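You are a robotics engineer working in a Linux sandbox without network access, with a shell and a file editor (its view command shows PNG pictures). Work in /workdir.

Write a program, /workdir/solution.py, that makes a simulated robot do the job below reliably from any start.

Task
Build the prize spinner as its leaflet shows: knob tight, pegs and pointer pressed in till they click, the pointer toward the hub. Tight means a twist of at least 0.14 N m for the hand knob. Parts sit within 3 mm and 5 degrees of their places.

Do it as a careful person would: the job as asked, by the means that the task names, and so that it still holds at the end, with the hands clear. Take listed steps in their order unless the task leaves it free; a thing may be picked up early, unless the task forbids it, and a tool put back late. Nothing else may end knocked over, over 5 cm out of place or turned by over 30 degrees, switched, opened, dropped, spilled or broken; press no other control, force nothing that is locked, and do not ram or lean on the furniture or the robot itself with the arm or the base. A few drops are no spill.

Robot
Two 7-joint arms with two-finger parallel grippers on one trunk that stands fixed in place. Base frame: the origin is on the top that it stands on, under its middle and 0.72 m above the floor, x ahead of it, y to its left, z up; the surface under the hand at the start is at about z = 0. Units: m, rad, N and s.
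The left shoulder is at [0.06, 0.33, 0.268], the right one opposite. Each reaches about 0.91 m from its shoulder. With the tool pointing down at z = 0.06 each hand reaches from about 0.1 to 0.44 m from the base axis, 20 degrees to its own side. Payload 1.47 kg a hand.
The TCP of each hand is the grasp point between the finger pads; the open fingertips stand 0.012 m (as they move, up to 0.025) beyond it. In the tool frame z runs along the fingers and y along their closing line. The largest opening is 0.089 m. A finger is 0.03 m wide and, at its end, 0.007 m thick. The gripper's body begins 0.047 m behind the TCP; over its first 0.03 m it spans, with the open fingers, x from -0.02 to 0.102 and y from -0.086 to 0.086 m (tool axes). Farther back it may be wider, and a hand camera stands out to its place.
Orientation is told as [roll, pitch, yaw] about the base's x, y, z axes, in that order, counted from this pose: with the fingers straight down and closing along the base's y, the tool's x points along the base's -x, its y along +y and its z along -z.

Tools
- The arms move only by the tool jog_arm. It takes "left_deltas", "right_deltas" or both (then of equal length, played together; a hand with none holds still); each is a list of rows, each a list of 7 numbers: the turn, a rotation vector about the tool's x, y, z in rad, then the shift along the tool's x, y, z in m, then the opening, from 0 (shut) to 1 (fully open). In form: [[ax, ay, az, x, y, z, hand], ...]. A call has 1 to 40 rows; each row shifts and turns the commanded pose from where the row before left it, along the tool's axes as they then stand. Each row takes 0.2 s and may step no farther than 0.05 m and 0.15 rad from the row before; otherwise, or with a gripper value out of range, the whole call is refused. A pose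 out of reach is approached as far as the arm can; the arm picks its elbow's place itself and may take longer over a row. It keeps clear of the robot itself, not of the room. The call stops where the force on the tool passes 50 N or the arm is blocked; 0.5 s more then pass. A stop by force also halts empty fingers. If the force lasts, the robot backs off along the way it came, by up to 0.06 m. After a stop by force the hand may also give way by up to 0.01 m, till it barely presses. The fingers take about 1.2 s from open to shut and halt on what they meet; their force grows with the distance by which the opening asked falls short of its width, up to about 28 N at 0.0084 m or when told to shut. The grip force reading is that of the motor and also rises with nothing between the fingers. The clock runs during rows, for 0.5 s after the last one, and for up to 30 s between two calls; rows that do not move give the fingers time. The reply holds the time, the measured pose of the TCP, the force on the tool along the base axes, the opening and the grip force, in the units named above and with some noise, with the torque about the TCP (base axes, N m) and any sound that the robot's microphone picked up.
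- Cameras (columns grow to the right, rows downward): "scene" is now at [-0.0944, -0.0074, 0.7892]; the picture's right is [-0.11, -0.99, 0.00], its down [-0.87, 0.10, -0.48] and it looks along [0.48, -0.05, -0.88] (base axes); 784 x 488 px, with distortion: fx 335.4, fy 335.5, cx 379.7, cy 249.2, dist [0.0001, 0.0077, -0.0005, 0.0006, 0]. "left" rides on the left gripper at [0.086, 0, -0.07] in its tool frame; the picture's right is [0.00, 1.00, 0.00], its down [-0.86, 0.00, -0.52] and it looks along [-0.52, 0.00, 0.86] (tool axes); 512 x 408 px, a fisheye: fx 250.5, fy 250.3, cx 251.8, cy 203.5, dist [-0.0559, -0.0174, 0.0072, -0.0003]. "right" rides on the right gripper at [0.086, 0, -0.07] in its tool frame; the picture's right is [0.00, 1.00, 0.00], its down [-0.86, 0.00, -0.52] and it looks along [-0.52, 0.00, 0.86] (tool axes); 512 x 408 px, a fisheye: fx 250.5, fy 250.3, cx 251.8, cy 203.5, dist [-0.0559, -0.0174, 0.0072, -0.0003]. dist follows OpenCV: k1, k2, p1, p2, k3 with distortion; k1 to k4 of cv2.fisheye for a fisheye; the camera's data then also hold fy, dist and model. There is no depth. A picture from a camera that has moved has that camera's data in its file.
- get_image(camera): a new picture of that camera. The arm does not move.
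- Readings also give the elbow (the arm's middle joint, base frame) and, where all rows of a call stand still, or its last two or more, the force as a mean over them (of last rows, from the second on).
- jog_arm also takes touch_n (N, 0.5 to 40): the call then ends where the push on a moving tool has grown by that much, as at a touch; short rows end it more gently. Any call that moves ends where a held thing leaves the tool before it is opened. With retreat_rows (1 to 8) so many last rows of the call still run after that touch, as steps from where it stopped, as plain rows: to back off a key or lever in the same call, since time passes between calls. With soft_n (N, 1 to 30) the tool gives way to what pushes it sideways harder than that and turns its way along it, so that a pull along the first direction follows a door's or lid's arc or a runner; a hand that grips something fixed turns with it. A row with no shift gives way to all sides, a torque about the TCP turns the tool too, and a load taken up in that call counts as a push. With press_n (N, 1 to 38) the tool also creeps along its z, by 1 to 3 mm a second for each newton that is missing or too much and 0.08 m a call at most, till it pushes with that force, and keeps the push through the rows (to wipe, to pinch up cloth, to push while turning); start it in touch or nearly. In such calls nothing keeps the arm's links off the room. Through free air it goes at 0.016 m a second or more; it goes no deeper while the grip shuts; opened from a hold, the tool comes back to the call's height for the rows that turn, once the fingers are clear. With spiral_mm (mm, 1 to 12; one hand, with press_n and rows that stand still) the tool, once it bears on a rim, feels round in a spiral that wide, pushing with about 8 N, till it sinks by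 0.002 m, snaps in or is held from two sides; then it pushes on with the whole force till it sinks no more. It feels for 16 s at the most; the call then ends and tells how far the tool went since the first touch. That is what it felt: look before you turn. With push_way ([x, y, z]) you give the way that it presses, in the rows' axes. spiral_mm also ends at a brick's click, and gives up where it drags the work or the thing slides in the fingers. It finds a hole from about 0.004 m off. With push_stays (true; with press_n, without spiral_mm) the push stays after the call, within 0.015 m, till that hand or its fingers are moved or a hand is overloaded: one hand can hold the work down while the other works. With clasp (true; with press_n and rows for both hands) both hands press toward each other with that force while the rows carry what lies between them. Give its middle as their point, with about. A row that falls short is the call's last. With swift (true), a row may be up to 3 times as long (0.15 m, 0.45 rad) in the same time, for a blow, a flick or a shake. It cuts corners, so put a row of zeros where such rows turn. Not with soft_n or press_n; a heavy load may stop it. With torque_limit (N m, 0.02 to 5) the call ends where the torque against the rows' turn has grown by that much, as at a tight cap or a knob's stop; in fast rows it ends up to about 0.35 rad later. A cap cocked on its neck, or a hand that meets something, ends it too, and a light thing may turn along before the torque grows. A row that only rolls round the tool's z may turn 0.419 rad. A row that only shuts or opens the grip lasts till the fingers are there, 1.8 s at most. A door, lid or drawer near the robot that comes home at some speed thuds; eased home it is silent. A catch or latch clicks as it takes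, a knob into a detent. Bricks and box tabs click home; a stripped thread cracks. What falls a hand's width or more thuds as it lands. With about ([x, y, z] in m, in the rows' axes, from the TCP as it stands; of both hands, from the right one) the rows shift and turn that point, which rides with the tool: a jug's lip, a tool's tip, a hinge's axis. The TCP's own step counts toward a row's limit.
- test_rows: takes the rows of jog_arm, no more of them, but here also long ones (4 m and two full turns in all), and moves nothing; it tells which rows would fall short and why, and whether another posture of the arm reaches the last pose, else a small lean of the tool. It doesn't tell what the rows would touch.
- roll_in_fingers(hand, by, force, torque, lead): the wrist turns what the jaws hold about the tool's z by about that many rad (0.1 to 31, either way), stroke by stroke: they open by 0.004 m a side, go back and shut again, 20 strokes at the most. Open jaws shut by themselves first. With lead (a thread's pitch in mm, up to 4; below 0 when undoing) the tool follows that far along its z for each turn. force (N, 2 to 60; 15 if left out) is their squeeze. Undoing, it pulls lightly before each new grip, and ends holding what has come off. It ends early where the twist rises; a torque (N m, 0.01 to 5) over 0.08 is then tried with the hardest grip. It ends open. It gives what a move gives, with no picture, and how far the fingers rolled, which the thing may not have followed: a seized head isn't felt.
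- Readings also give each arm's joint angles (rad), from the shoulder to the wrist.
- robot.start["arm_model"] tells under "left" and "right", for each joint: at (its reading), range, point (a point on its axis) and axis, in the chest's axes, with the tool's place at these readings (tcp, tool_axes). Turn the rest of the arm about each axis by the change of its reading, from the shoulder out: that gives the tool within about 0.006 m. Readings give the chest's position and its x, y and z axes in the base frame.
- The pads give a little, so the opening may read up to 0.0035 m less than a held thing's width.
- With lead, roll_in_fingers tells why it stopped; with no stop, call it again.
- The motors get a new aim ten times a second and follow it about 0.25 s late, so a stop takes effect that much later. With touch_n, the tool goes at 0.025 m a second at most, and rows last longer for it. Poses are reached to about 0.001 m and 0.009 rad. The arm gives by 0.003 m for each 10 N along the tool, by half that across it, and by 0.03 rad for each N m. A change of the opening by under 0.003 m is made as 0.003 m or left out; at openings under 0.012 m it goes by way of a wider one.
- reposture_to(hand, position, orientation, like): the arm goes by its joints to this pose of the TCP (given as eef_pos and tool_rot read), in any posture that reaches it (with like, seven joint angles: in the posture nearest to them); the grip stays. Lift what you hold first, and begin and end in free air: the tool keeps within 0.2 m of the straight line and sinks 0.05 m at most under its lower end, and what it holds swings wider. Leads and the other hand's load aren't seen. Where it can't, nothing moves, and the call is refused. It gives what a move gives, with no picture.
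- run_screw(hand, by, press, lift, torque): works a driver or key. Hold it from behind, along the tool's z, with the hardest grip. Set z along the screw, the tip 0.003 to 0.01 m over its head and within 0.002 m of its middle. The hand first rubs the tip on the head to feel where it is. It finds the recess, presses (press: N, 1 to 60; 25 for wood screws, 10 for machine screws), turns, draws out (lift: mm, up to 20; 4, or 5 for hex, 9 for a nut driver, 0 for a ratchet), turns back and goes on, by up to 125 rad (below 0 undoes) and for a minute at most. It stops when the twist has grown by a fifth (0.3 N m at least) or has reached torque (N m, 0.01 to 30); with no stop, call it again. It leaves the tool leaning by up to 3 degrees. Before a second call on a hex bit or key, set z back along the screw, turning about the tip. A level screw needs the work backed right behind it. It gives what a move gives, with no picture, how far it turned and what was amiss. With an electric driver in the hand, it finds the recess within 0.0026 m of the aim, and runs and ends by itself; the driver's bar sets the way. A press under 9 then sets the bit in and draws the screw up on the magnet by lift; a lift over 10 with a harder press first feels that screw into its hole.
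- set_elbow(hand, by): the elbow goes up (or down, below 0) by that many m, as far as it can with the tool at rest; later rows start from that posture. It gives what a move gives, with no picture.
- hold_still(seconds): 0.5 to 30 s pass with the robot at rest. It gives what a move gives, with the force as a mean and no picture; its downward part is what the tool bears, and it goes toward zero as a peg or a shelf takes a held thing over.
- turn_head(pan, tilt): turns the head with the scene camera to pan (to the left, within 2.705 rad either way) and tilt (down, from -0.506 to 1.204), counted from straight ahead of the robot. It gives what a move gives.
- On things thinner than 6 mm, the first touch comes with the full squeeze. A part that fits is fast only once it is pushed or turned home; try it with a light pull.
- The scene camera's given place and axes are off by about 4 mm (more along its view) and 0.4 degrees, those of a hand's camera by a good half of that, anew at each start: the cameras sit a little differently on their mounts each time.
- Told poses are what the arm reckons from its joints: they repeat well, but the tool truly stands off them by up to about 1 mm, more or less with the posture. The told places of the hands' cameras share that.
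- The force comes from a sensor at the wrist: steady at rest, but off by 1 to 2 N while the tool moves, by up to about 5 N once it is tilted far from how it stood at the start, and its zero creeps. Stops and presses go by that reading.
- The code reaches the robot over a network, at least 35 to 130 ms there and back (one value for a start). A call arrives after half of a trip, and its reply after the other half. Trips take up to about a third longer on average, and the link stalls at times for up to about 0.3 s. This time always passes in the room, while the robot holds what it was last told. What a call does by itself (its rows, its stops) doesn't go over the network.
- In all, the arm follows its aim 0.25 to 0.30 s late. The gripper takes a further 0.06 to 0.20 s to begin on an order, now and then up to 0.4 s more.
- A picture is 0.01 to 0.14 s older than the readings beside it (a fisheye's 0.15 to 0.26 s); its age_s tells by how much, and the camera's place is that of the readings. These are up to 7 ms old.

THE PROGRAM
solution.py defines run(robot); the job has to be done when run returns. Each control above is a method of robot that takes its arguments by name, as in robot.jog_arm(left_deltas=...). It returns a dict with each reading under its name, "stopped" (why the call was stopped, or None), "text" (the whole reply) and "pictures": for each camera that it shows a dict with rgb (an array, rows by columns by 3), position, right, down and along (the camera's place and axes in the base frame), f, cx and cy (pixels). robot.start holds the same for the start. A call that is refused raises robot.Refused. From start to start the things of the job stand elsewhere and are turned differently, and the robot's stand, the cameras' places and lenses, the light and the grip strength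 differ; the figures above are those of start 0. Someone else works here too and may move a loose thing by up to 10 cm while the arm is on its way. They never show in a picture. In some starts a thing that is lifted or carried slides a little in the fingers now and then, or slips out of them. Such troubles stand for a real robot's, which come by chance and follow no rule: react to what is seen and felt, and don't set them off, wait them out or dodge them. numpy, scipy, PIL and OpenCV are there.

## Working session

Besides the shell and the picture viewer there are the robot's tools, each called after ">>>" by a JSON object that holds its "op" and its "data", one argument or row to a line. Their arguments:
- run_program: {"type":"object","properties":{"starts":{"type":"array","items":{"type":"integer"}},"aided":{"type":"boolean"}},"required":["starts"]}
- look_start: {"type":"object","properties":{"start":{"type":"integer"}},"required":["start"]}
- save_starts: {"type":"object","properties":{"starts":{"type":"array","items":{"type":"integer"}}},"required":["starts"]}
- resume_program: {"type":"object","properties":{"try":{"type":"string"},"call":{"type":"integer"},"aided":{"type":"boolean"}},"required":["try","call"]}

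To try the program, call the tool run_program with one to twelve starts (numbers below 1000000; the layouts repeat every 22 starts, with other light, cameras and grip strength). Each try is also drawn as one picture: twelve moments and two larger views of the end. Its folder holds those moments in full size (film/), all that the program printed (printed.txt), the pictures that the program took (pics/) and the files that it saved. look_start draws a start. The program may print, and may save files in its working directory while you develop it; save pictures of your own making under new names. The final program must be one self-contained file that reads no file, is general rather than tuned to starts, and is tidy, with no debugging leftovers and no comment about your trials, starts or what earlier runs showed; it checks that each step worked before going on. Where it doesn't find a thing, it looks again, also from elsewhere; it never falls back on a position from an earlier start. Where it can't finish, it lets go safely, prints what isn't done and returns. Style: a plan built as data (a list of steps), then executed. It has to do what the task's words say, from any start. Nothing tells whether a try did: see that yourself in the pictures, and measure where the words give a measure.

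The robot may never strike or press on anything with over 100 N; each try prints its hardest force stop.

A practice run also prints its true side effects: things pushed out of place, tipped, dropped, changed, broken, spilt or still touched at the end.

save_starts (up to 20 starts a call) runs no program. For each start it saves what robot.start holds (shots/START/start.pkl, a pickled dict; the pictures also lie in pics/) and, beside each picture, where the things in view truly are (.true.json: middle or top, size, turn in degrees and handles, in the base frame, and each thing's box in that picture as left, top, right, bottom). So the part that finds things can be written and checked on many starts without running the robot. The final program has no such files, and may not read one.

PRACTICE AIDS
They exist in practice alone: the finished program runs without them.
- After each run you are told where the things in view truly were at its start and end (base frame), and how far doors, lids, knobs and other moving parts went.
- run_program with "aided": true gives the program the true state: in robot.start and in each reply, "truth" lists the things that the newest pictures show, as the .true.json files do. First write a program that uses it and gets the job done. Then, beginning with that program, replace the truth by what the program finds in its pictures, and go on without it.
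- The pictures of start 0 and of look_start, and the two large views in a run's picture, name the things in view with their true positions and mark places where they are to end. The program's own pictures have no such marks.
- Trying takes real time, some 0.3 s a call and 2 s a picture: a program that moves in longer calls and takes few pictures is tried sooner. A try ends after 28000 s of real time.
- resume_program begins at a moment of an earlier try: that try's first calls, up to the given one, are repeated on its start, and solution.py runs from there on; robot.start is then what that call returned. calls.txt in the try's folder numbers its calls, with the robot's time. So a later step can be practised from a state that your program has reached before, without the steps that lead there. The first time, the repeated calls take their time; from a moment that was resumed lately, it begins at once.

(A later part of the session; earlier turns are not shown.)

```bash
cd /workdir && cat src/e_work.py src/f_plan.py
```

```text
# ------------------------------------------------------------------ the work

SEATS = {"collar": 0.0, "bearing": 0.014, "wheel": 0.023, "washer": 0.050, "knob": 0.055}    # over the deck
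AXLE_SHOULDER, AXLE_TIP = 0.0548, 0.062
AXLE = Shape([Prism(circle(3.85, 16), 0, 54.8, 1.5)])
LEAN = 0.2              # lets a hand work close to its shoulder
STATION = -1.5 * SECTOR     # where on the wheel, seen from the axle, the pegs are pressed in
ROCKING = 0.04          # the wheel tips by this angle under a peg that is pressed in
SPINNING = [3 * MM, 3 * MM, 0.1 * MM, 0.002, 0.002, 0.1]
HOLE = Shape([], [trace(circle(3.5, 24), 0)])
PEG_DEPTH, TENON_DEPTH, RACK_DEPTH = 0.008, 0.012, 0.0065
PEG_TILT = 0.26         # a tilted peg dips into its hole from farther off
RIM_DEPTH = 3.3 * MM    # how far the rocking wheel's rim sinks under a peg
TIGHT = 0.18            # N m, with a margin over what is asked


def likeliest_offset(tries):
    """Where beside a hole's seen place a peg should go in, given where pegs did and did not."""
    offsets = np.linspace(-1.5, 1.5, 31) * MM

    def chance(aim):
        return 0.03 + 0.7 * np.exp(-0.5 * ((aim - offsets) / (0.5 * MM)) ** 2)

    belief = np.exp(-0.5 * (offsets / (0.5 * MM)) ** 2)
    for aim, went_in in tries:
        belief *= chance(aim) if went_in else 1 - chance(aim)
    return max(offsets, key=lambda aim: belief @ chance(aim))


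class Workshop:
    """What is known about the kit, and the skills that build it."""

    def __init__(self, robot):
        self.hands = {side: Hand(robot, side) for side in ("left", "right")}
        self.plinth = None
        self.wheel = None           # its pose, once it is on the axle
        self.stack = []             # the parts on the axle
        self.pegged = []            # the holes that hold a peg
        self.sighted = {}           # where loose parts were last seen
        self.height_error = 0.0     # by how much the wheel seems too high
        self.peg_tries = []         # how far beside its hole a peg was aimed, and whether it went in
        self.far_limit = 0.5        # the leaflets stand beyond this

    # ---- looking

    def seat(self, part):
        return self.plinth.shifted(UP * SEATS[part.name])

    def peg_seat(self, hole):
        return self.wheel @ Pose(HOLES[hole] - UP * PEG_DEPTH)

    def built(self):
        """The shapes and poses of what has been fitted so far."""
        return ([(part.shape, self.wheel if part is WHEEL else self.seat(part)) for part in self.stack]
                + [(PEG.shape, self.peg_seat(hole)) for hole in self.pegged])

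    def lookout(self, hand, target, twist, height=0.2, lean=None):
        """A pose from which the hand's camera looks down on target."""
        yaw = hand.outward(target) + twist
        at = level(target) + 0.03 * heading(yaw) + UP * height
        at[0] = np.clip(at[0], 0.27, self.far_limit - 0.1)
        cramped = np.linalg.norm(level(at - hand.shoulder)) < 0.24
        return Pose(at, downward(yaw, LEAN * cramped * math.cos(twist) if lean is None else lean))

    def overlook(self, hand):
        """Goes to where the hand's camera sees the whole spinner."""
        hand.travel(self.lookout(hand, self.plinth.at, 0.7, 0.21), None if hand.load else FULL_WIDTH)

    def search(self, hand, part, around):
        """Looks for a loose part, first near around and then from other places."""
        for dx, dy, twist in ((0, 0, 0.6), (0, 0.1, 0.6), (0, -0.1, 0.6), (-0.05, 0, 1.5), (0.08, 0, 1.5)):
            hand.travel(self.lookout(hand, around + [dx, dy, 0], twist), FULL_WIDTH)
            view = hand.look()
            found = find(view, part, view.camera.at, 0.22, self.built() if self.plinth else [])
            print("  search", part.name, [(np.round(s.pose.at / MM, 1), round(s.support, 2)) for s in found])  #dbg
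            if found:
                self.sighted[part.name] = [sighting.pose for sighting in found]
                return
        raise Trouble(f"the {part.name} is nowhere to be seen")

    def calibrate(self, hand, wheel):
        """Learns how the hand's camera sits, from four views of the wheel."""
        views = []
        for twist, lean in ((0.7, 0.3), (0.7, -0.2), (2.0, 0.0), (1.35, 0.0)):
            hand.travel(self.lookout(hand, wheel.at, twist, max(0.165, wheel.at[2] + 0.12), lean), FULL_WIDTH)
            views.append(hand.look())
        mount, wheel, miss = calibrate(views, WHEEL.shape, wheel)
        print("  calibrate", hand.side, mount[:3] / MM, np.degrees(mount[3:]), wheel.at / MM, np.degrees(wheel.tilt), miss)  #dbg
        if miss > 0.35 or np.linalg.norm(mount[:3]) > 0.01:
            raise Trouble("the views of the wheel do not agree")
        hand.mount = mount
        return wheel

    def follow(self, hand, view):
        """Updates where the spinner stands from a view; tells by how much it had moved."""
        before = self.plinth
        held = [(hand.load.part.shape, view.tool @ hand.load.hold)] if hand.load else []
        if self.wheel:
            blinds = held + [item for item in self.built() if item[0] is not WHEEL.shape]
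            sighting = max((fit([view], WHEEL.shape, self.wheel.spun(angle), SPINNING, 5, blinds)
                            for angle in (0, -0.04, 0.04)), key=lambda sighting: sighting.support)
            if sighting.support < 0.7:
                sighting = settle_wheel(view, self.wheel, SPINNING, blinds)
            if sighting.support < 0.6:
                sighting = next(iter(find(view, WHEEL, before.at, 0.13, held, [self.wheel.at[2]])), None)
            if not sighting:
                raise Trouble("the wheel is not to be seen on the axle")
            self.wheel = Pose(level(sighting.pose.at) + UP * self.wheel.at[2]).spun(sighting.pose.yaw)
            self.plinth = Pose(level(self.wheel.at) + UP * before.at[2], before.axes)
        else:
            sighting = fit([view], PLINTH.shape, before, ON_BOARD, 5, held + self.built())
            if sighting.support < 0.55:
                sighting = next(iter(find(view, PLINTH, before.at, 0.13, held)), None)
            if not sighting:
                raise Trouble("the plinth is not to be seen")
            self.plinth = Pose(sighting.pose.at).spun(sighting.pose.yaw)
            self.plinth = fit([view], AXLE, self.plinth, [0.5 * MM, 0.5 * MM, 0, 0, 0, 0], 2, held + self.built()).pose
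        print("   follow", sighting.pose.at / MM, "yaw %.2f tilt %.2f sup %.2f" % (np.degrees(sighting.pose.yaw), np.degrees(sighting.pose.tilt), sighting.support), sighting.count)  #dbg
        return np.linalg.norm(level(self.plinth.at - before.at))

    def check_hold(self, hand, view):
        """Updates how the held part sits in the fingers."""
        part, hold = hand.load.part, hand.load.hold
        before = view.tool @ hold.shifted(Y * (np.median(hand.middles or [0.0]) - hold.at[1]))
        spread = [2 * MM, 0, 0, 0, 0.02, 0 if part.round else 0.03]
        if part is WHEEL:
            spread = [2 * MM, 2 * MM, 0, 0.01, 0.01, 0.03]
        sighting = max((fit([view], part.shape, before, spread, reach) for reach in (3, 8)), key=lambda s: s.support)
        change = before.inverse() @ sighting.pose  #dbg
        print("   hold", part.name, (sighting.pose.at - before.at) @ view.tool.axes / MM, np.degrees(turn_vector(change.axes)), "sup %.2f" % sighting.support, sighting.count)  #dbg
        if sighting.support < 0.4:
            raise Trouble(f"the {part.name} does not sit right in the fingers")
        hand.load.hold = view.tool.inverse() @ sighting.pose

    # ---- picking up and putting back

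    def grasp_pose(self, hand, part, pose):
        outward = hand.outward(pose.at)
        yaw, lean = outward + 0.6, 0.0
        if part is POINTER:
            yaw = pose.yaw + math.pi
        elif part is WASHER and abs(pose.at[2] - RAILS) < 3 * MM:
            yaw = self.plinth.yaw + math.pi
        elif part is PEG or np.linalg.norm(level(pose.at - hand.shoulder)) < 0.23:
            lean = LEAN
        axes = downward(yaw, lean)
        height = max(part.grip_height, 1 * MM + 0.015 * math.sin(lean))
        return Pose(pose.at + UP * (height + 5 * MM) - axes[:, 2] * (FINGERTIP - 5 * MM), axes)

    def pick(self, hand, part):
        """Takes up a loose part, unless the hand holds it already."""
        if hand.load:
            return
        around = np.array([0.32, 0.28 * hand.sign, 0.0])
        for _ in range(8):
            if not self.sighted.get(part.name):
                self.search(hand, part, around)
            pose = self.sighted[part.name].pop(0)
            over = UP * (part.height - part.grip_height + 0.02)
            hand.travel(self.grasp_pose(hand, part, pose).shifted(over), part.width + 0.026)
            found = find(hand.look(), part, pose.at, 0.025, self.built())
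            print("  near", part.name, [(np.round(s.pose.at / MM, 1), round(s.support, 2)) for s in found])  #dbg
            if not found:
                around, self.sighted[part.name] = pose.at, []
                continue
            shift, pose = found[0].pose.at - pose.at, found[0].pose
            if part is WHEEL:
                pose = Pose(pose.at, turn(UP * pose.yaw))
            if np.linalg.norm(shift) > 6 * MM:
                self.sighted[part.name].insert(0, pose)
                continue
            grasp = self.grasp_pose(hand, part, pose)
            hand.move(grasp.shifted(over))
            if hand.feel_to(grasp, 6):
                hand.grip(0.0)
                print("  gripped", hand.width, (hand.tool.at - grasp.at) / MM)  #dbg
                if -0.004 < hand.width - part.width < 0.0025:
                    view = hand.look()
                    if part is not WHEEL:
                        pose = pose.spun(wrap(tool_yaw(view.tool) - pose.yaw, 2 * math.pi) * part.round)
                    hold = view.tool.inverse() @ pose.shifted(UP * self.height_error)
                    hand.load = Load(part, hold.shifted(-Y * hold.at[1]), pose.shifted(UP * self.height_error))
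                    print("   centred by", hold.at[1] / MM)  #dbg
                    if part is not PEG:
                        self.check_hold(hand, view)
                    hand.rise()
                    return
            hand.grip(part.width + 0.026)
            hand.rise()
            around, self.sighted[part.name] = pose.at, []
        raise Trouble(f"the {part.name} could not be picked up")

    def put_back(self, hand):
        """Sets down what the hand holds where it was taken, and clears the hand away."""
        if hand.load:
            home = hand.load.home
            hand.travel(hand.holding_at(home.shifted(UP * 0.02)))
            if abs(home.at[2] - RACK) < 1.5 * MM:
                hand.tap_in(home.shifted(UP * RACK_DEPTH), 2 * MM)
            hand.feel_to(hand.aim.shifted(UP * (home.at[2] - hand.carried.at[2])), 3)
            hand.release()
        hand.rise()

    def park(self, hand):
        hand.travel(self.lookout(hand, np.array([0.3, 0.28 * hand.sign, 0.0]), 0.7, 0.22))

    # ---- the steps

    def prepare_left(self, hand):
        self.search(hand, WHEEL, np.array([0.35, 0.25, 0.0]))
        self.sighted["wheel"] = [Pose(level(self.calibrate(hand, self.sighted["wheel"][0]).at) + UP * BOARD)]

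    def find_plinth(self, hand):
        self.plinth = None
        self.search(hand, PLINTH, np.array([0.31, -0.04, 0.0]))
        self.plinth = self.sighted["plinth"][0]

    def prepare_right(self, hand):
        self.park(self.hands["left"])
        wheel = self.calibrate(hand, self.wheel)
        self.wheel = Pose(wheel.at).spun(wheel.yaw)
        self.plinth = Pose(wheel.at - UP * SEATS["wheel"], self.plinth.axes)
        self.height_error = self.plinth.at[2] - DECK

    def over_axle(self, hand, height):
        """The held part's pose on the axle's line, at that height over the deck."""
        upright = Pose(self.plinth.at + UP * height)
        if hand.load.part is WHEEL:
            pose = upright.spun(self.plinth.yaw)
            if 0.6 < hand.twist(hand.holding_at(pose)) < 3.5:
                return pose
        return upright.spun(hand.outward(upright.at) + 1.35 - tool_yaw(hand.holding_at(upright)))

    def line_up(self, hand):
        """Brings the held part just over the axle's tip."""
        for _ in range(3):
            tool = hand.holding_at(self.over_axle(hand, AXLE_TIP + 0.015))
            if hand.load.part is WHEEL:
                hand.travel(tool.shifted(Y * 0.13 + UP * 0.04))
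                view, known = hand.look(), self.plinth
                if self.follow(hand, view) < 2.5 * MM:
                    self.plinth = known
                self.check_hold(hand, view)
                hand.travel(hand.holding_at(self.over_axle(hand, AXLE_TIP + 0.015)))
                break
            hand.travel(tool)
            view = hand.look()
            self.check_hold(hand, view)
            if self.follow(hand, view) < 5 * MM:
                break
        hand.move(hand.holding_at(self.over_axle(hand, AXLE_TIP + 2 * MM)), 0.01)

    def thread(self, hand, part):
        """Slides a ring or the wheel down the axle."""
        if part not in self.stack:
            self.pick(hand, part)
            self.line_up(hand)
            if not (hand.feel_to(hand.holding_at(self.over_axle(hand, AXLE_SHOULDER + 2 * MM)), 4)
                    and hand.tap_in(self.over_axle(hand, AXLE_SHOULDER), 3 * MM)):
                hand.move(hand.tool.shifted(UP * 0.012))
                raise Trouble(f"the {part.name} did not slide onto the axle")
            seat = self.seat(part).at[2] + 1.5 * MM
            for _ in range(4):
                hand.feel_to(hand.aim.shifted(UP * (seat - hand.carried.at[2])), 4)
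                print("  lowered to", (hand.carried.at - self.plinth.at) / MM, hand.force)  #dbg
                if hand.carried.at[2] < seat + 2.5 * MM:
                    break
            pose = hand.carried
            hand.ease()
            hand.release()
            hand.rise()
            if part is WHEEL:
                self.wheel = self.seat(WHEEL).spun(pose.yaw - self.plinth.yaw)
            self.stack.append(part)
        else:
            self.overlook(hand)
        self.check_seated(hand, part)

    def check_seated(self, hand, part):
        view = hand.look()
        self.follow(hand, view)
        if part is WHEEL:
            sighting = fit([view], part.shape, self.wheel, FREE)
        else:
            blinds = [(PLINTH.shape, self.plinth)]
            sighting = fit([view], part.shape, self.seat(part), [0.2 * MM, 0.2 * MM, 3 * MM, 0, 0, 0], 3, blinds)
        print("  seated", part.name, (sighting.pose.at - self.seat(part).at) / MM, sighting.support)  #dbg
        if sighting.support < 0.35 or abs(sighting.pose.at[2] - self.seat(part).at[2]) > 3 * MM:
            raise Trouble(f"the {part.name} is not seated")

    def start_thread(self, hand, part):
        """Turns the knob onto the thread until it holds against a light pull."""
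        self.pick(hand, part)
        self.line_up(hand)
        idle = hand.force[2]
        if hand.feel_to(hand.aim.shifted(UP * -0.008), 2.5):
            raise Trouble("the knob missed the axle")
        print("  knob touch", (hand.carried.at - self.plinth.at) / MM, hand.force)  #dbg
        hand.jog([hand.aim.spun(-0.1 * n) for n in range(1, 8)], press_n=4)
        print("  knob start", (hand.carried.at - self.plinth.at) / MM, hand.force, hand.torque)  #dbg
        hand.ease(1.5 * MM)
        print("  knob pull", (hand.carried.at - self.plinth.at) / MM, hand.force, idle)  #dbg
        hand.ease()
        hand.release(0.008)
        self.stack.append(part)

    def screw_on(self, hand, part):
        """Starts the knob on the thread and turns it tight."""
        if part not in self.stack:
            self.start_thread(hand, part)
        on_axle = level(self.plinth.at)
        for _ in range(6):
            height = min(hand.tool.at[2], self.seat(part).at[2] + 0.006 + part.grip_height + FINGERTIP)
            hand.travel(Pose(on_axle + UP * height, downward(hand.outward(on_axle) + 0.8)), part.width + 0.008)
            hand.roll(by=25, force=15, torque=0.2, lead=1.0)
            print("  rolled", (hand.tool.at - self.plinth.at) / MM, hand.stopped, hand.force, hand.twist(hand.tool))  #dbg
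            if hand.stopped:
                break
        hand.grip(0.0)
        idle = hand.torque[2]
        for _ in range(8):
            hand.jog([hand.aim.spun(-0.01)])
            twist = hand.torque[2] - idle
            print("  twist", twist, np.degrees(tool_yaw(hand.tool)), idle)  #dbg
            if twist > TIGHT:
                break
        hand.ease()
        hand.grip(part.width + 0.012)
        if twist <= TIGHT:
            raise Trouble("the knob is not tight yet")
        hand.rise()
        self.check_seated(hand, part)

    def station_hole(self):
        """The empty hole that is nearest to the station."""
        def way(hole):
            return abs(wrap(bearing(self.peg_seat(hole).at - self.wheel.at) - self.plinth.yaw - STATION))
        return min(set(range(len(HOLES))) - set(self.pegged), key=way)

    def over_hole(self, hand, point, tilt=ROCKING):
        """The tool's pose that holds the peg's end at point, its top tilted outward, with the camera outside."""
        outward = bearing(point - self.wheel.at)
        upright = Pose(point).spun(outward + math.pi - tool_yaw(hand.holding_at(Pose(point))))
        return hand.holding_at(Pose(point, turn(tilt * np.cross(UP, heading(outward))) @ upright.axes))

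    def aim_peg(self, hand):
        """Holds the peg over the next hole and sees both in one picture; gives the hole and its mouth."""
        for _ in range(5):
            mouth = self.wheel.place(HOLES[self.station_hole()])
            hand.travel(self.over_hole(hand, mouth + UP * 0.02))
            view = hand.look()
            self.check_hold(hand, view)
            try:
                self.follow(hand, view)
            except Trouble:
                self.overlook(hand)
                self.follow(hand, hand.look())
                continue
            hole = self.station_hole()
            rim = fit([view], HOLE, Pose(self.wheel.place(HOLES[hole])), [MM, MM, 0, 0, 0, 0], 3,
                      [(PEG.shape, view.tool @ hand.load.hold)])
            print("   rim", (rim.pose.at - self.wheel.place(HOLES[hole])) @ view.tool.axes / MM, "sup %.2f" % rim.support, rim.count)  #dbg
            if rim.support > 0.7 and rim.count >= 14 and np.linalg.norm(rim.pose.at - mouth) < 0.012:
                return hole, rim.pose.at
        raise Trouble("the next hole is not to be seen")

    def try_hole(self, hand, mouth):
        """Slides the tilted peg across the hole, rights it and presses; tells whether it clicked home."""
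        outward = unit(level(mouth - self.wheel.at))
        along = np.cross(UP, outward)
        target = mouth + along * likeliest_offset(self.peg_tries)

        def pose(tilt, out, height):
            return self.over_hole(hand, target + (outward * out + UP * height) * MM, tilt)

        hand.move(pose(PEG_TILT, -1.5, 3), 0.01)
        idle = hand.force[2]
        hand.jog([pose(PEG_TILT, -1.5, height) for height in (1.5, 0, -1.2)])
        offset = (hand.carried.at - mouth) @ along
        hand.jog([pose(PEG_TILT, out, -2) for out in (-1.5, -0.9, -0.3, 0.3, 0.9, 0.9)]
                 + [pose(tilt, out, height) for tilt, out, height in np.linspace([PEG_TILT, 0.9, -2], [ROCKING, 0.5, -3.6], 6)[1:]])
        print("  try aim %.2f at %.2f" % ((target - mouth) @ along / MM, offset / MM), (hand.carried.at - mouth) @ outward / MM, hand.force)  #dbg
        depths, forces = [mouth[2] - hand.carried.at[2]], [hand.force[2] - idle]
        clicked = False
        for height, force in hand.push(hand.load.hold.at, target + outward * 0.4 * MM, idle):
            depths.append(mouth[2] - height)
            forces.append(max(force, forces[-1]))
            clicked = clicked or hand.clicked
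            if clicked and (force > 5 or depths[-1] > RIM_DEPTH + PEG_DEPTH + MM) and not hand.clicked:
                break
            firm = max(2.5, forces[0])
            if not clicked and force > firm + 2:
                softness = (depths[-1] - np.interp(firm, forces, depths)) / (force - firm)
                print("   slope", softness / MM, "depth", depths[-1] / MM)  #dbg
                if softness < (0.2 if force > 6 else 0.1) * MM:
                    slid = np.interp(firm, forces, depths) - RIM_DEPTH
                    hand.load.hold = hand.load.hold.nudged(np.r_[UP * slid * (abs(slid) > 0.7 * MM), 0, 0, 0])
                    break
            if force > 25 or depths[-1] > RIM_DEPTH + PEG_DEPTH + 3 * MM:
                break
        self.peg_tries.append((offset, clicked))
        return clicked

    def fit_peg(self, hand, part, number):
        """Presses a peg into the next hole and turns the wheel on by it."""
        if len(self.pegged) < number:
            self.pick(hand, part)
            for _ in range(10):
                hole, mouth = self.aim_peg(hand)
                if self.try_hole(hand, mouth):
                    break
                hand.ease(0.01)
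            else:
                raise Trouble("the peg does not find its hole")
            self.pegged.append(hole)
            pose = hand.carried
            hand.ease(2.5 * MM)
            hand.release(1.5 * MM)
            self.wheel = self.wheel.spun(wrap(bearing(pose.at - self.wheel.at) - bearing(self.peg_seat(hole).at - self.wheel.at)))
            view = hand.look()  #dbg
            seat = self.peg_seat(hole)
            print("  truth", [(t["centre"], t["tilt"]) for t in hand.robot.truth if "peg" in t["name"] and t["centre"][2] > .05])  #dbg
            self.crank(hand, wrap(self.plinth.yaw + STATION + SECTOR - bearing(seat.at - self.wheel.at)))
            hand.look()  #dbg

    def crank(self, hand, angle):
        """Turns the wheel by the peg that stands loosely between the fingers."""
        axle = Pose(self.wheel.at)
        arm = axle.inverse() @ hand.aim
        count = max(1, math.ceil(abs(angle) / 0.07))
        shares = 0.5 - 0.5 * np.cos(np.linspace(0, math.pi, count + 1)[1:])
        hand.jog([axle.spun(angle * share) @ arm for share in shares])
        self.wheel = self.wheel.spun(angle)
        hand.grip(PEG.width + 0.014)
        hand.rise()

    def fit_pointer(self, hand, part):
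        """Presses the pointer into its socket, its tip toward the hub."""
        self.pick(hand, part)

        def over_socket(height):
            return self.plinth @ Pose(SOCKET + UP * height)

        hand.travel(hand.holding_at(over_socket(0.008)))
        view = hand.look()
        self.check_hold(hand, view)
        self.follow(hand, view)
        blinds = self.built() + [(part.shape, view.tool @ hand.load.hold)]
        sighting = fit([view], PLINTH.shape, self.plinth, [0.5 * MM, 0.5 * MM, 0.5 * MM, 0, 0, 0.05], 8, blinds)
        print("  plinth", sighting.pose.at / MM, np.degrees(sighting.pose.yaw), sighting.support, sighting.count)  #dbg
        self.plinth = sighting.pose
        sighting = fit([view], Shape([], [PLINTH.shape.marks]), self.plinth, [MM, MM, 0, 0, 0, 0], 3, blinds)
        print("  socket", sighting.pose.at / MM, sighting.support, sighting.count)  #dbg
        self.plinth = sighting.pose
        mouth = over_socket(0).at
        idle = hand.force[2]
        if not hand.tap_in(over_socket(0), 2 * MM):
            raise Trouble("the pointer missed its socket")
        for height, force in hand.push(hand.load.hold.at, hand.carried.at, idle):
            if force > 25 or height < mouth[2] - TENON_DEPTH - 1.5 * MM:
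                break
        hand.ease()
        hand.release()
        hand.rise()
        hand.look()

    def clear_away(self, hand):
        self.overlook(hand)  #dbg
        hand.look()  #dbg
        self.park(hand)


# ------------------------------------------------------------------ the plan

@dataclass
class Step:
    name: str
    side: str
    skill: object
    details: tuple = ()
    attempts: int = 5


PLAN = [
    Step("set up the left camera", "left", Workshop.prepare_left),
    Step("find the plinth", "left", Workshop.find_plinth),
    Step("put the collar on the axle", "left", Workshop.thread, (COLLAR,)),
    Step("put the bearing on the axle", "left", Workshop.thread, (BEARING,)),
    Step("put the wheel on the axle", "left", Workshop.thread, (WHEEL,)),
    Step("set up the right camera", "right", Workshop.prepare_right),
    Step("put the washer on the axle", "right", Workshop.thread, (WASHER,)),
    Step("screw the knob tight", "right", Workshop.screw_on, (KNOB,)),
    *[Step(f"press in peg {number}", "right", Workshop.fit_peg, (PEG, number)) for number in range(1, 9)],
    Step("press in the pointer", "right", Workshop.fit_pointer, (POINTER,)),
    Step("clear the hands away", "right", Workshop.clear_away),
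]


def carry_out(step, shop, robot):
    for _ in range(step.attempts):
        try:
            step.skill(shop, shop.hands[step.side], *step.details)
            return True
        except (Trouble, robot.Refused) as trouble:
            print(f"{step.name}: {trouble}")
    return False


def run(robot):
    robot = Spy(robot)  #dbg
    shop = Workshop(robot)
    first = load_state(shop)  #dbg
    for number, step in enumerate(PLAN):
        if number < first: continue  #dbg
        dump_state(shop, number, robot)  #dbg
        if number >= STOP: return  #dbg
        print("== %s (call %d, look %d, t %.0f)" % (step.name, robot.calls, robot.n, robot.last["t"]))  #dbg
        if not carry_out(step, shop, robot):
            shop.put_back(shop.hands[step.side])
            print("Not done: " + "; ".join(left.name for left in PLAN[number:]))
            return
    print("The spinner is built.")
```

```bash
cd /workdir && ls runs/032_start0 runs/032_start0/film | head -80; grep -n "== press in peg 7" runs/032_start0/printed.txt; sed -n '/== press in peg 7/,$p' runs/032_start0/printed.txt | cut -c1-220 | head -120
```

```text
runs/032_start0:
calls.txt
film
film.png
look000_right.pkl
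look001_right.pkl
look002_right.pkl
look003_right.pkl
look004_right.pkl
look005_right.pkl
look006_right.pkl
look007_right.pkl
look008_right.pkl
look009_right.pkl
look010_right.pkl
look011_right.pkl
look012_right.pkl
look013_right.pkl
look014_right.pkl
look015_right.pkl
look016_right.pkl
look017_right.pkl
look018_right.pkl
look019_right.pkl
look020_right.pkl
look021_right.pkl
look022_right.pkl
look023_right.pkl
look024_right.pkl
look025_right.pkl
look026_right.pkl
look027_right.pkl
look028_right.pkl
look029_right.pkl
look030_right.pkl
look031_right.pkl
look032_right.pkl
look033_right.pkl
look034_right.pkl
look035_right.pkl
look036_right.pkl
look037_right.pkl
look038_right.pkl
look039_right.pkl
look040_right.pkl
look041_right.pkl
look042_right.pkl
look043_right.pkl
look044_right.pkl
look045_right.pkl
look046_right.pkl
look047_right.pkl
look048_right.pkl
look049_right.pkl
look050_right.pkl
look051_right.pkl
look052_right.pkl
look053_right.pkl
look054_right.pkl
look055_right.pkl
look056_right.pkl
look057_right.pkl
look058_right.pkl
look059_right.pkl
look060_right.pkl
look061_right.pkl
look062_right.pkl
pics
printed.txt
solution.py
state08.txt
state09.txt
state10.txt
state11.txt
state12.txt
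state13.txt
state14.txt

runs/032_start0/film:
00_348s.png
349:== press in peg 7 (call 349, look 50, t 760)
== press in peg 7 (call 349, look 50, t 760)
   middle None
  near peg [(array([ 282.6, -227.9,   14. ]), 1.0)]
  gripped 0.012 [ 0.4869  0.1722 -0.2073]
   middle 0.19961894565675986
   centred by 0.5427805423103838
   middle 0.2719739166261448
   hold peg [-0.2364 -0.0001 -0.048 ] [-0.      0.1067 -0.    ] sup 0.84 45
   follow [278.0901 -82.0441  59.7312] yaw -91.44 tilt 0.05 sup 0.90 50
   rim [0.1285 0.0276 0.0208] sup 1.00 24
  try aim -0.10 at 0.06 -0.0017713301579485047 [0.1 1.  0.3]
     push z 65.29 F 2.8 side [-0.07 -0.07] f [0.  1.3]
     push z 64.69 F 4.0 side [-0.19  0.1 ] f [-0.7  2.7]
     push z 64.29 F 4.7 side [0.08 0.22] f [-0.8  2.4]
   slope 0.4569147969955707 depth 4.414453012564587
     push z 63.69 F 6.3 side [-0.2   0.36] f [0.1 1.1]
   slope 0.4211179950841781 depth 5.009488840494209
     push z 62.89 F 9.0 side [0.37 0.48] f [0.4 0.3]
   slope 0.36928497674527616 depth 5.8095928080186265
     push z 61.79 F 9.3 side [0.15 0.55] f [0.  1.8]
   slope 0.5154877284740301 depth 6.9145570127977365
     push z 60.59 F 12.0 side [0.82 0.58] f [0.1 0.5]
   slope 0.4952922204433415 depth 8.114516553386075
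     push z 59.79 F 13.7 side [1.11 0.33] f [0.3 0.7]
   slope 0.49108277155544006 depth 8.90936750059526
     push z 58.89 F 14.6 side [ 0.51 -0.03] f [1.5 0.1]
   slope 0.5288908244420517 depth 9.808819434923157
     push z 57.69 F 15.8 side [-0.09 -0.23] f [1.4 0. ]
   slope 0.571396915469837 depth 11.008819434923163
     push z 56.39 F 17.4 side [-0.4  -0.43] f [ 1.5 -0.2]
   slope 0.5972871795804583 depth 12.308819434923159
     push z 55.49 F 20.5 side [-0.19  0.01] f [ 0.5 -1.2]
   slope 0.5447191413206794 depth 13.214185002946563
     push z 55.29 F 23.0 side [0.05 0.09] f [ 0.3 -2.2]
   slope 0.48805861913010273 depth 13.414442151341438
     push z 54.98 F 28.1 side [0.3  0.25] f [ 0.8 -4.9]
   slope 0.40263170576644414 depth 13.7166121267953
   resync right [-0.7744  0.0325 -2.0051] [ 0.0004 -0.0021  0.0012]
   middle 0.26782450787853074
   hold peg [-2.5745 -0.0007 -0.5181] [0.     0.5339 0.    ] sup 0.58 46
   resync right [ 0.1942 -0.8256  1.7463] [-0.001   0.0003  0.002 ]
   resync right [ 0.8942 -0.0256  1.8463] [-0.0028 -0.0004  0.    ]
   middle 0.24831311048695293
press in peg 7: the wheel is not to be seen on the axle
   resync right [-0.5398  0.6986 -1.6981] [ 0.0013  0.0003 -0.0022]
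   middle None
   hold peg [2.1174 0.0005 0.4057] [-0.      1.1314  0.    ] sup 0.61 43
   middle 0.2541408411363133
press in peg 7: the wheel is not to be seen on the axle
   middle None
   hold peg [0.3291 0.0001 0.0563] [-0.      1.5278 -0.    ] sup 0.66 43
   middle 0.25599007670482066
press in peg 7: the wheel is not to be seen on the axle
   middle None
   hold peg [0.2491 0.     0.0358] [-0.      0.8191  0.    ] sup 0.63 43
   middle 0.26131934783851785
press in peg 7: the wheel is not to be seen on the axle
   middle 0.22458619040564842
   hold peg [0.0494 0.     0.0064] [-0.      0.4318 -0.    ] sup 0.65 43
   middle 0.2685101176559124
press in peg 7: the wheel is not to be seen on the axle
   ~ 413 jog_arm ['stops so far: 1, the hardest at 67 N', 'stopped in row 4 (right hand): the force on the tool passed its limit at 67 N (the readings are from after the stop); the commanded pose is now the measured one'
Traceback (most recent call last):
  File "solution.py", line 1253, in run
    shop.put_back(shop.hands[step.side])
    ~~~~~~~~~~~~~^^^^^^^^^^^^^^^^^^^^^^^
  File "solution.py", line 931, in put_back
    hand.travel(hand.holding_at(home.shifted(UP * 0.02)))
    ~~~~~~~~~~~^^^^^^^^^^^^^^^^^^^^^^^^^^^^^^^^^^^^^^^^^^
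  File "solution.py", line 661, in travel
    self.move(goal, 0.03)
    ~~~~~~~~~^^^^^^^^^^^^
  File "solution.py", line 630, in move
    raise Trouble(f"the {self.side} arm was stopped: {self.stopped}")
<run_path>.Trouble: the right arm was stopped: stopped in row 4 (right hand): the force on the tool passed its limit at 67 N (the readings are from after the stop); the commanded pose is now the measured one
```

```bash
cd /workdir && cat dev/dbg.py dev/build.sh dev/sum.py dev/off.py; ls; ls runs | tail -40; nproc; free -g
```

```text
# ---- development only
import pickle
np.set_printoptions(precision=4, suppress=True, linewidth=200)
class Spy:
    def __init__(s, robot):
        s.r = robot; s.start = robot.start; s.Refused = robot.Refused; s.last = robot.start; s.n = 0; s.calls = 0; s.truth = robot.start.get('truth', [])
    def __getattr__(s, name):
        def call(**kw):
            rep = getattr(s.r, name)(**kw); s.calls += 1
            if 'truth' in rep: s.truth = rep['truth']
            if name == 'get_image':
                cam = kw['camera']; p = rep['pictures'][cam]
                pickle.dump((p, {k: v for k, v in s.last.items() if k not in ('pictures', 'truth', 'arm_model')}, rep.get('truth')), open(f'look{s.n:03d}_{cam}.pkl', 'wb'))
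                s.n += 1
            elif name != 'test_rows':
                s.last = rep
                ex = [l for l in rep['text'].split('\n') if not l.startswith(('t:', 'left_', 'right_', 'chest', 'head pan', 'left joints', 'right joints'))]
                ex = [l for l in ex if 'changed by as much as was asked' not in l]
                if ex: print('   ~', s.calls, name, [e[:260] for e in ex])
            return rep
        return call
def dump_state(shop, number, robot):
    P = lambda p: None if p is None else (p.at.tolist(), p.axes.tolist())
    st = dict(number=number, call=robot.calls + BASE_CALL, plinth=P(shop.plinth), wheel=P(shop.wheel), stack=[p.name for p in shop.stack], pegged=list(shop.pegged), tries=[(float(a), bool(b)) for a, b in shop.peg_tries],
              sighted={k: [P(p) for p in v] for k, v in shop.sighted.items()},
              other={k: (v.tolist() if isinstance(v, np.ndarray) else v) for k, v in shop.__dict__.items() if isinstance(v, (float, int, np.ndarray))},
              hands={s: dict(mount=P(h.mount) if isinstance(h.mount, Pose) else h.mount.tolist(), aim=P(h.aim), opening=float(h.opening), places=[P(q) for q in h.camera_places], middles=[float(m) for m in h.middles]) for s, h in shop.hands.items()})
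    st['other'] = {k: float(v) if isinstance(v, np.floating) else v for k, v in st['other'].items()}
    open(f'state{number:02d}.txt', 'w').write(repr(st))
def load_state(shop):
    global BASE_CALL
    st = RESUME
    if not st: return 0
    BASE_CALL = st['call']
    P = lambda p: None if p is None else Pose(np.array(p[0]), np.array(p[1]))
    parts = {p.name: p for p in (COLLAR, BEARING, WHEEL, WASHER, KNOB)}
    shop.plinth, shop.wheel, shop.stack, shop.pegged = P(st['plinth']), P(st['wheel']), [parts[n] for n in st['stack']], st['pegged']
    shop.peg_tries = st.get('tries', [])
    shop.sighted = {k: [P(p) for p in v] for k, v in st['sighted'].items()}
    for k, v in st['other'].items(): setattr(shop, k, np.array(v) if isinstance(v, list) else v)
    for s, h in st['hands'].items():
        hand = shop.hands[s]; hand.mount = P(h['mount']) if len(h['mount']) == 2 else np.array(h['mount']); hand.opening = h['opening']
        hand.camera_places = [P(q) for q in h.get('places', [])]
        hand.middles = h.get('middles', [])
        if h['aim']: hand.aim = P(h['aim'])
    return st['number']
BASE_CALL = 0
RESUME = None
STOP = 99
# build.sh [final | - | statefile] [stop step] [extra file]
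cd /workdir
if [ "$1" = final ]; then cat src/[a-f]*.py | grep -v '#dbg$' > solution.py; else cat src/[a-f]*.py dev/dbg.py > solution.py
if [ -f "$1" ]; then echo "RESUME = $(cat $1)" >> solution.py; python3 -c "print('call',eval(open('$1').read())['call'])"; fi
if [ -n "$2" ]; then echo "STOP = $2" >> solution.py; fi
if [ -n "$3" ]; then cat $3 >> solution.py; fi
fi
python3 -c "import solution"; wc -l solution.py
import sys,re
# compact log: push lines folded
out=[];buf=[];ns=0
for l in open(sys.argv[1]+'/printed.txt'):
    l=re.sub(r'(\d\.\d\d)\d+',r'\1',l.rstrip()); l=re.sub(r'\s+',' ',l).replace('[ ','[').replace(' ]',']').replace('array','')
    m=re.match(r' push z (\S+) F (\S+) side \[(\S+) (\S+)\] f \[(\S+) (\S+)\]',l)
    if m: buf.append(f'{float(m[1]):.1f}/{m[2]}'+(f'({float(m[3]):.1f},{float(m[4]):.1f})' if '-s' in sys.argv else '')); continue
    if l.startswith(' settle'): ns+=1; last=l; continue
    if ns: out.append(f'{last} x{ns}'); ns=0
    if 'heard: snap' in l: buf.append('SNAP'); continue
    if l.startswith(' slope'): buf.append('<'+l[7:]+'>'); continue
    if buf: out.append('   '+' '.join(buf)); buf=[]
    out.append(l[:200])
print('\n'.join(out))
import sys,glob,pickle,re
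sys.path.insert(0,'/workdir/dev')
for f in sorted(glob.glob('/workdir/src/[a-c]*.py')): exec(open(f).read())
from geo import save
np.set_printoptions(precision=2,suppress=True,linewidth=220)
def loadview(path,mount=np.zeros(6)):
    p,r,tr=pickle.load(open(path,'rb')); side='left' if 'left' in path.split('/')[-1] else 'right'
    tool=Pose(np.array(r[side+'_eef_pos']),Rotation.from_euler('xyz',r[side+'_tool_rot']).as_matrix()@TOOL_DOWN)
    v=View(p,tool,mount); v.blinds.append((finger_shape(r[side+'_width']),tool)); v.truth=tr; v.side=side; v.reply=r; return v
def look(run,n,mount=np.zeros(6)): return loadview(glob.glob(f'/workdir/runs/{run}/look{n:03d}_*.pkl')[0],mount)
def oldview(path,side,width,mount=np.zeros(6)):
    p,r=pickle.load(open(path,'rb'))
    A=np.array([[0,1,0],[-.857,0,-.515],[-.515,0,.857]]).T
    u,_,vt=np.linalg.svd(np.array([p['right'],p['down'],p['along']]).T); R=(u@vt)@A.T
    tool=Pose(np.array(p['position'])-R@[.086,0,-.07],R)
    v=View(p,tool,mount); v.blinds.append((finger_shape(width),tool)); v.truth=r.get('truth'); return v
def draw(v,items,centre=None,half=40,k=8,gamma=1.):
    im=(255*(np.clip(v.image,0,255)/255)**gamma).astype(np.uint8)
    if centre is None: c=np.array([256,204]); x0,y0=0,0; crop=im
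    else:
        c=v.project(centre[None])[0].round().astype(int); x0,y0=c-half
        crop=cv2.copyMakeBorder(im,200,200,200,200,cv2.BORDER_CONSTANT)[y0+200:y0+200+2*half,x0+200:x0+200+2*half]
    crop=cv2.resize(crop,None,fx=k,fy=k,interpolation=cv2.INTER_CUBIC)
    for shape,pose,*bl in items:
        m=v.match(shape,pose,1.5,*bl)
        for p,q,w in zip(v.project(pose.place(m.points)),m.pixels,m.weights):
            a=tuple(int(t) for t in (p-[x0,y0]+.5)*k); b=tuple(int(t) for t in (q-[x0,y0]+.5)*k)
            cv2.circle(crop,a,1,(0,255,0) if w>.3 else (255,0,255),-1)
            if w>.3 and k>3: cv2.line(crop,a,b,(0,255,255),1)
    return crop
dev
pics
runs
shots
solution.py
src
src_v1
start0
tab.py
v
004_start0
005_start0
006_start0
007_start0
008_start0
009_start0
010_start0
011_start0
012_start0
013_start0
014_start0
015_start0
016_start0
017_start0
018_start0
019_start0
019_start1
019_start10
019_start11
019_start2
019_start3
019_start4
019_start5
019_start6
019_start7
019_start8
019_start9
020_start0
021_start0
022_start0
023_start0
024_start0
025_start0
026_start0
027_start0
028_start0
029_start0
030_start0
031_start0
032_start0
2
               total        used        free      shared  buff/cache   available
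Mem:               3           0           3           0           0           3
Swap:              0           0           0
```

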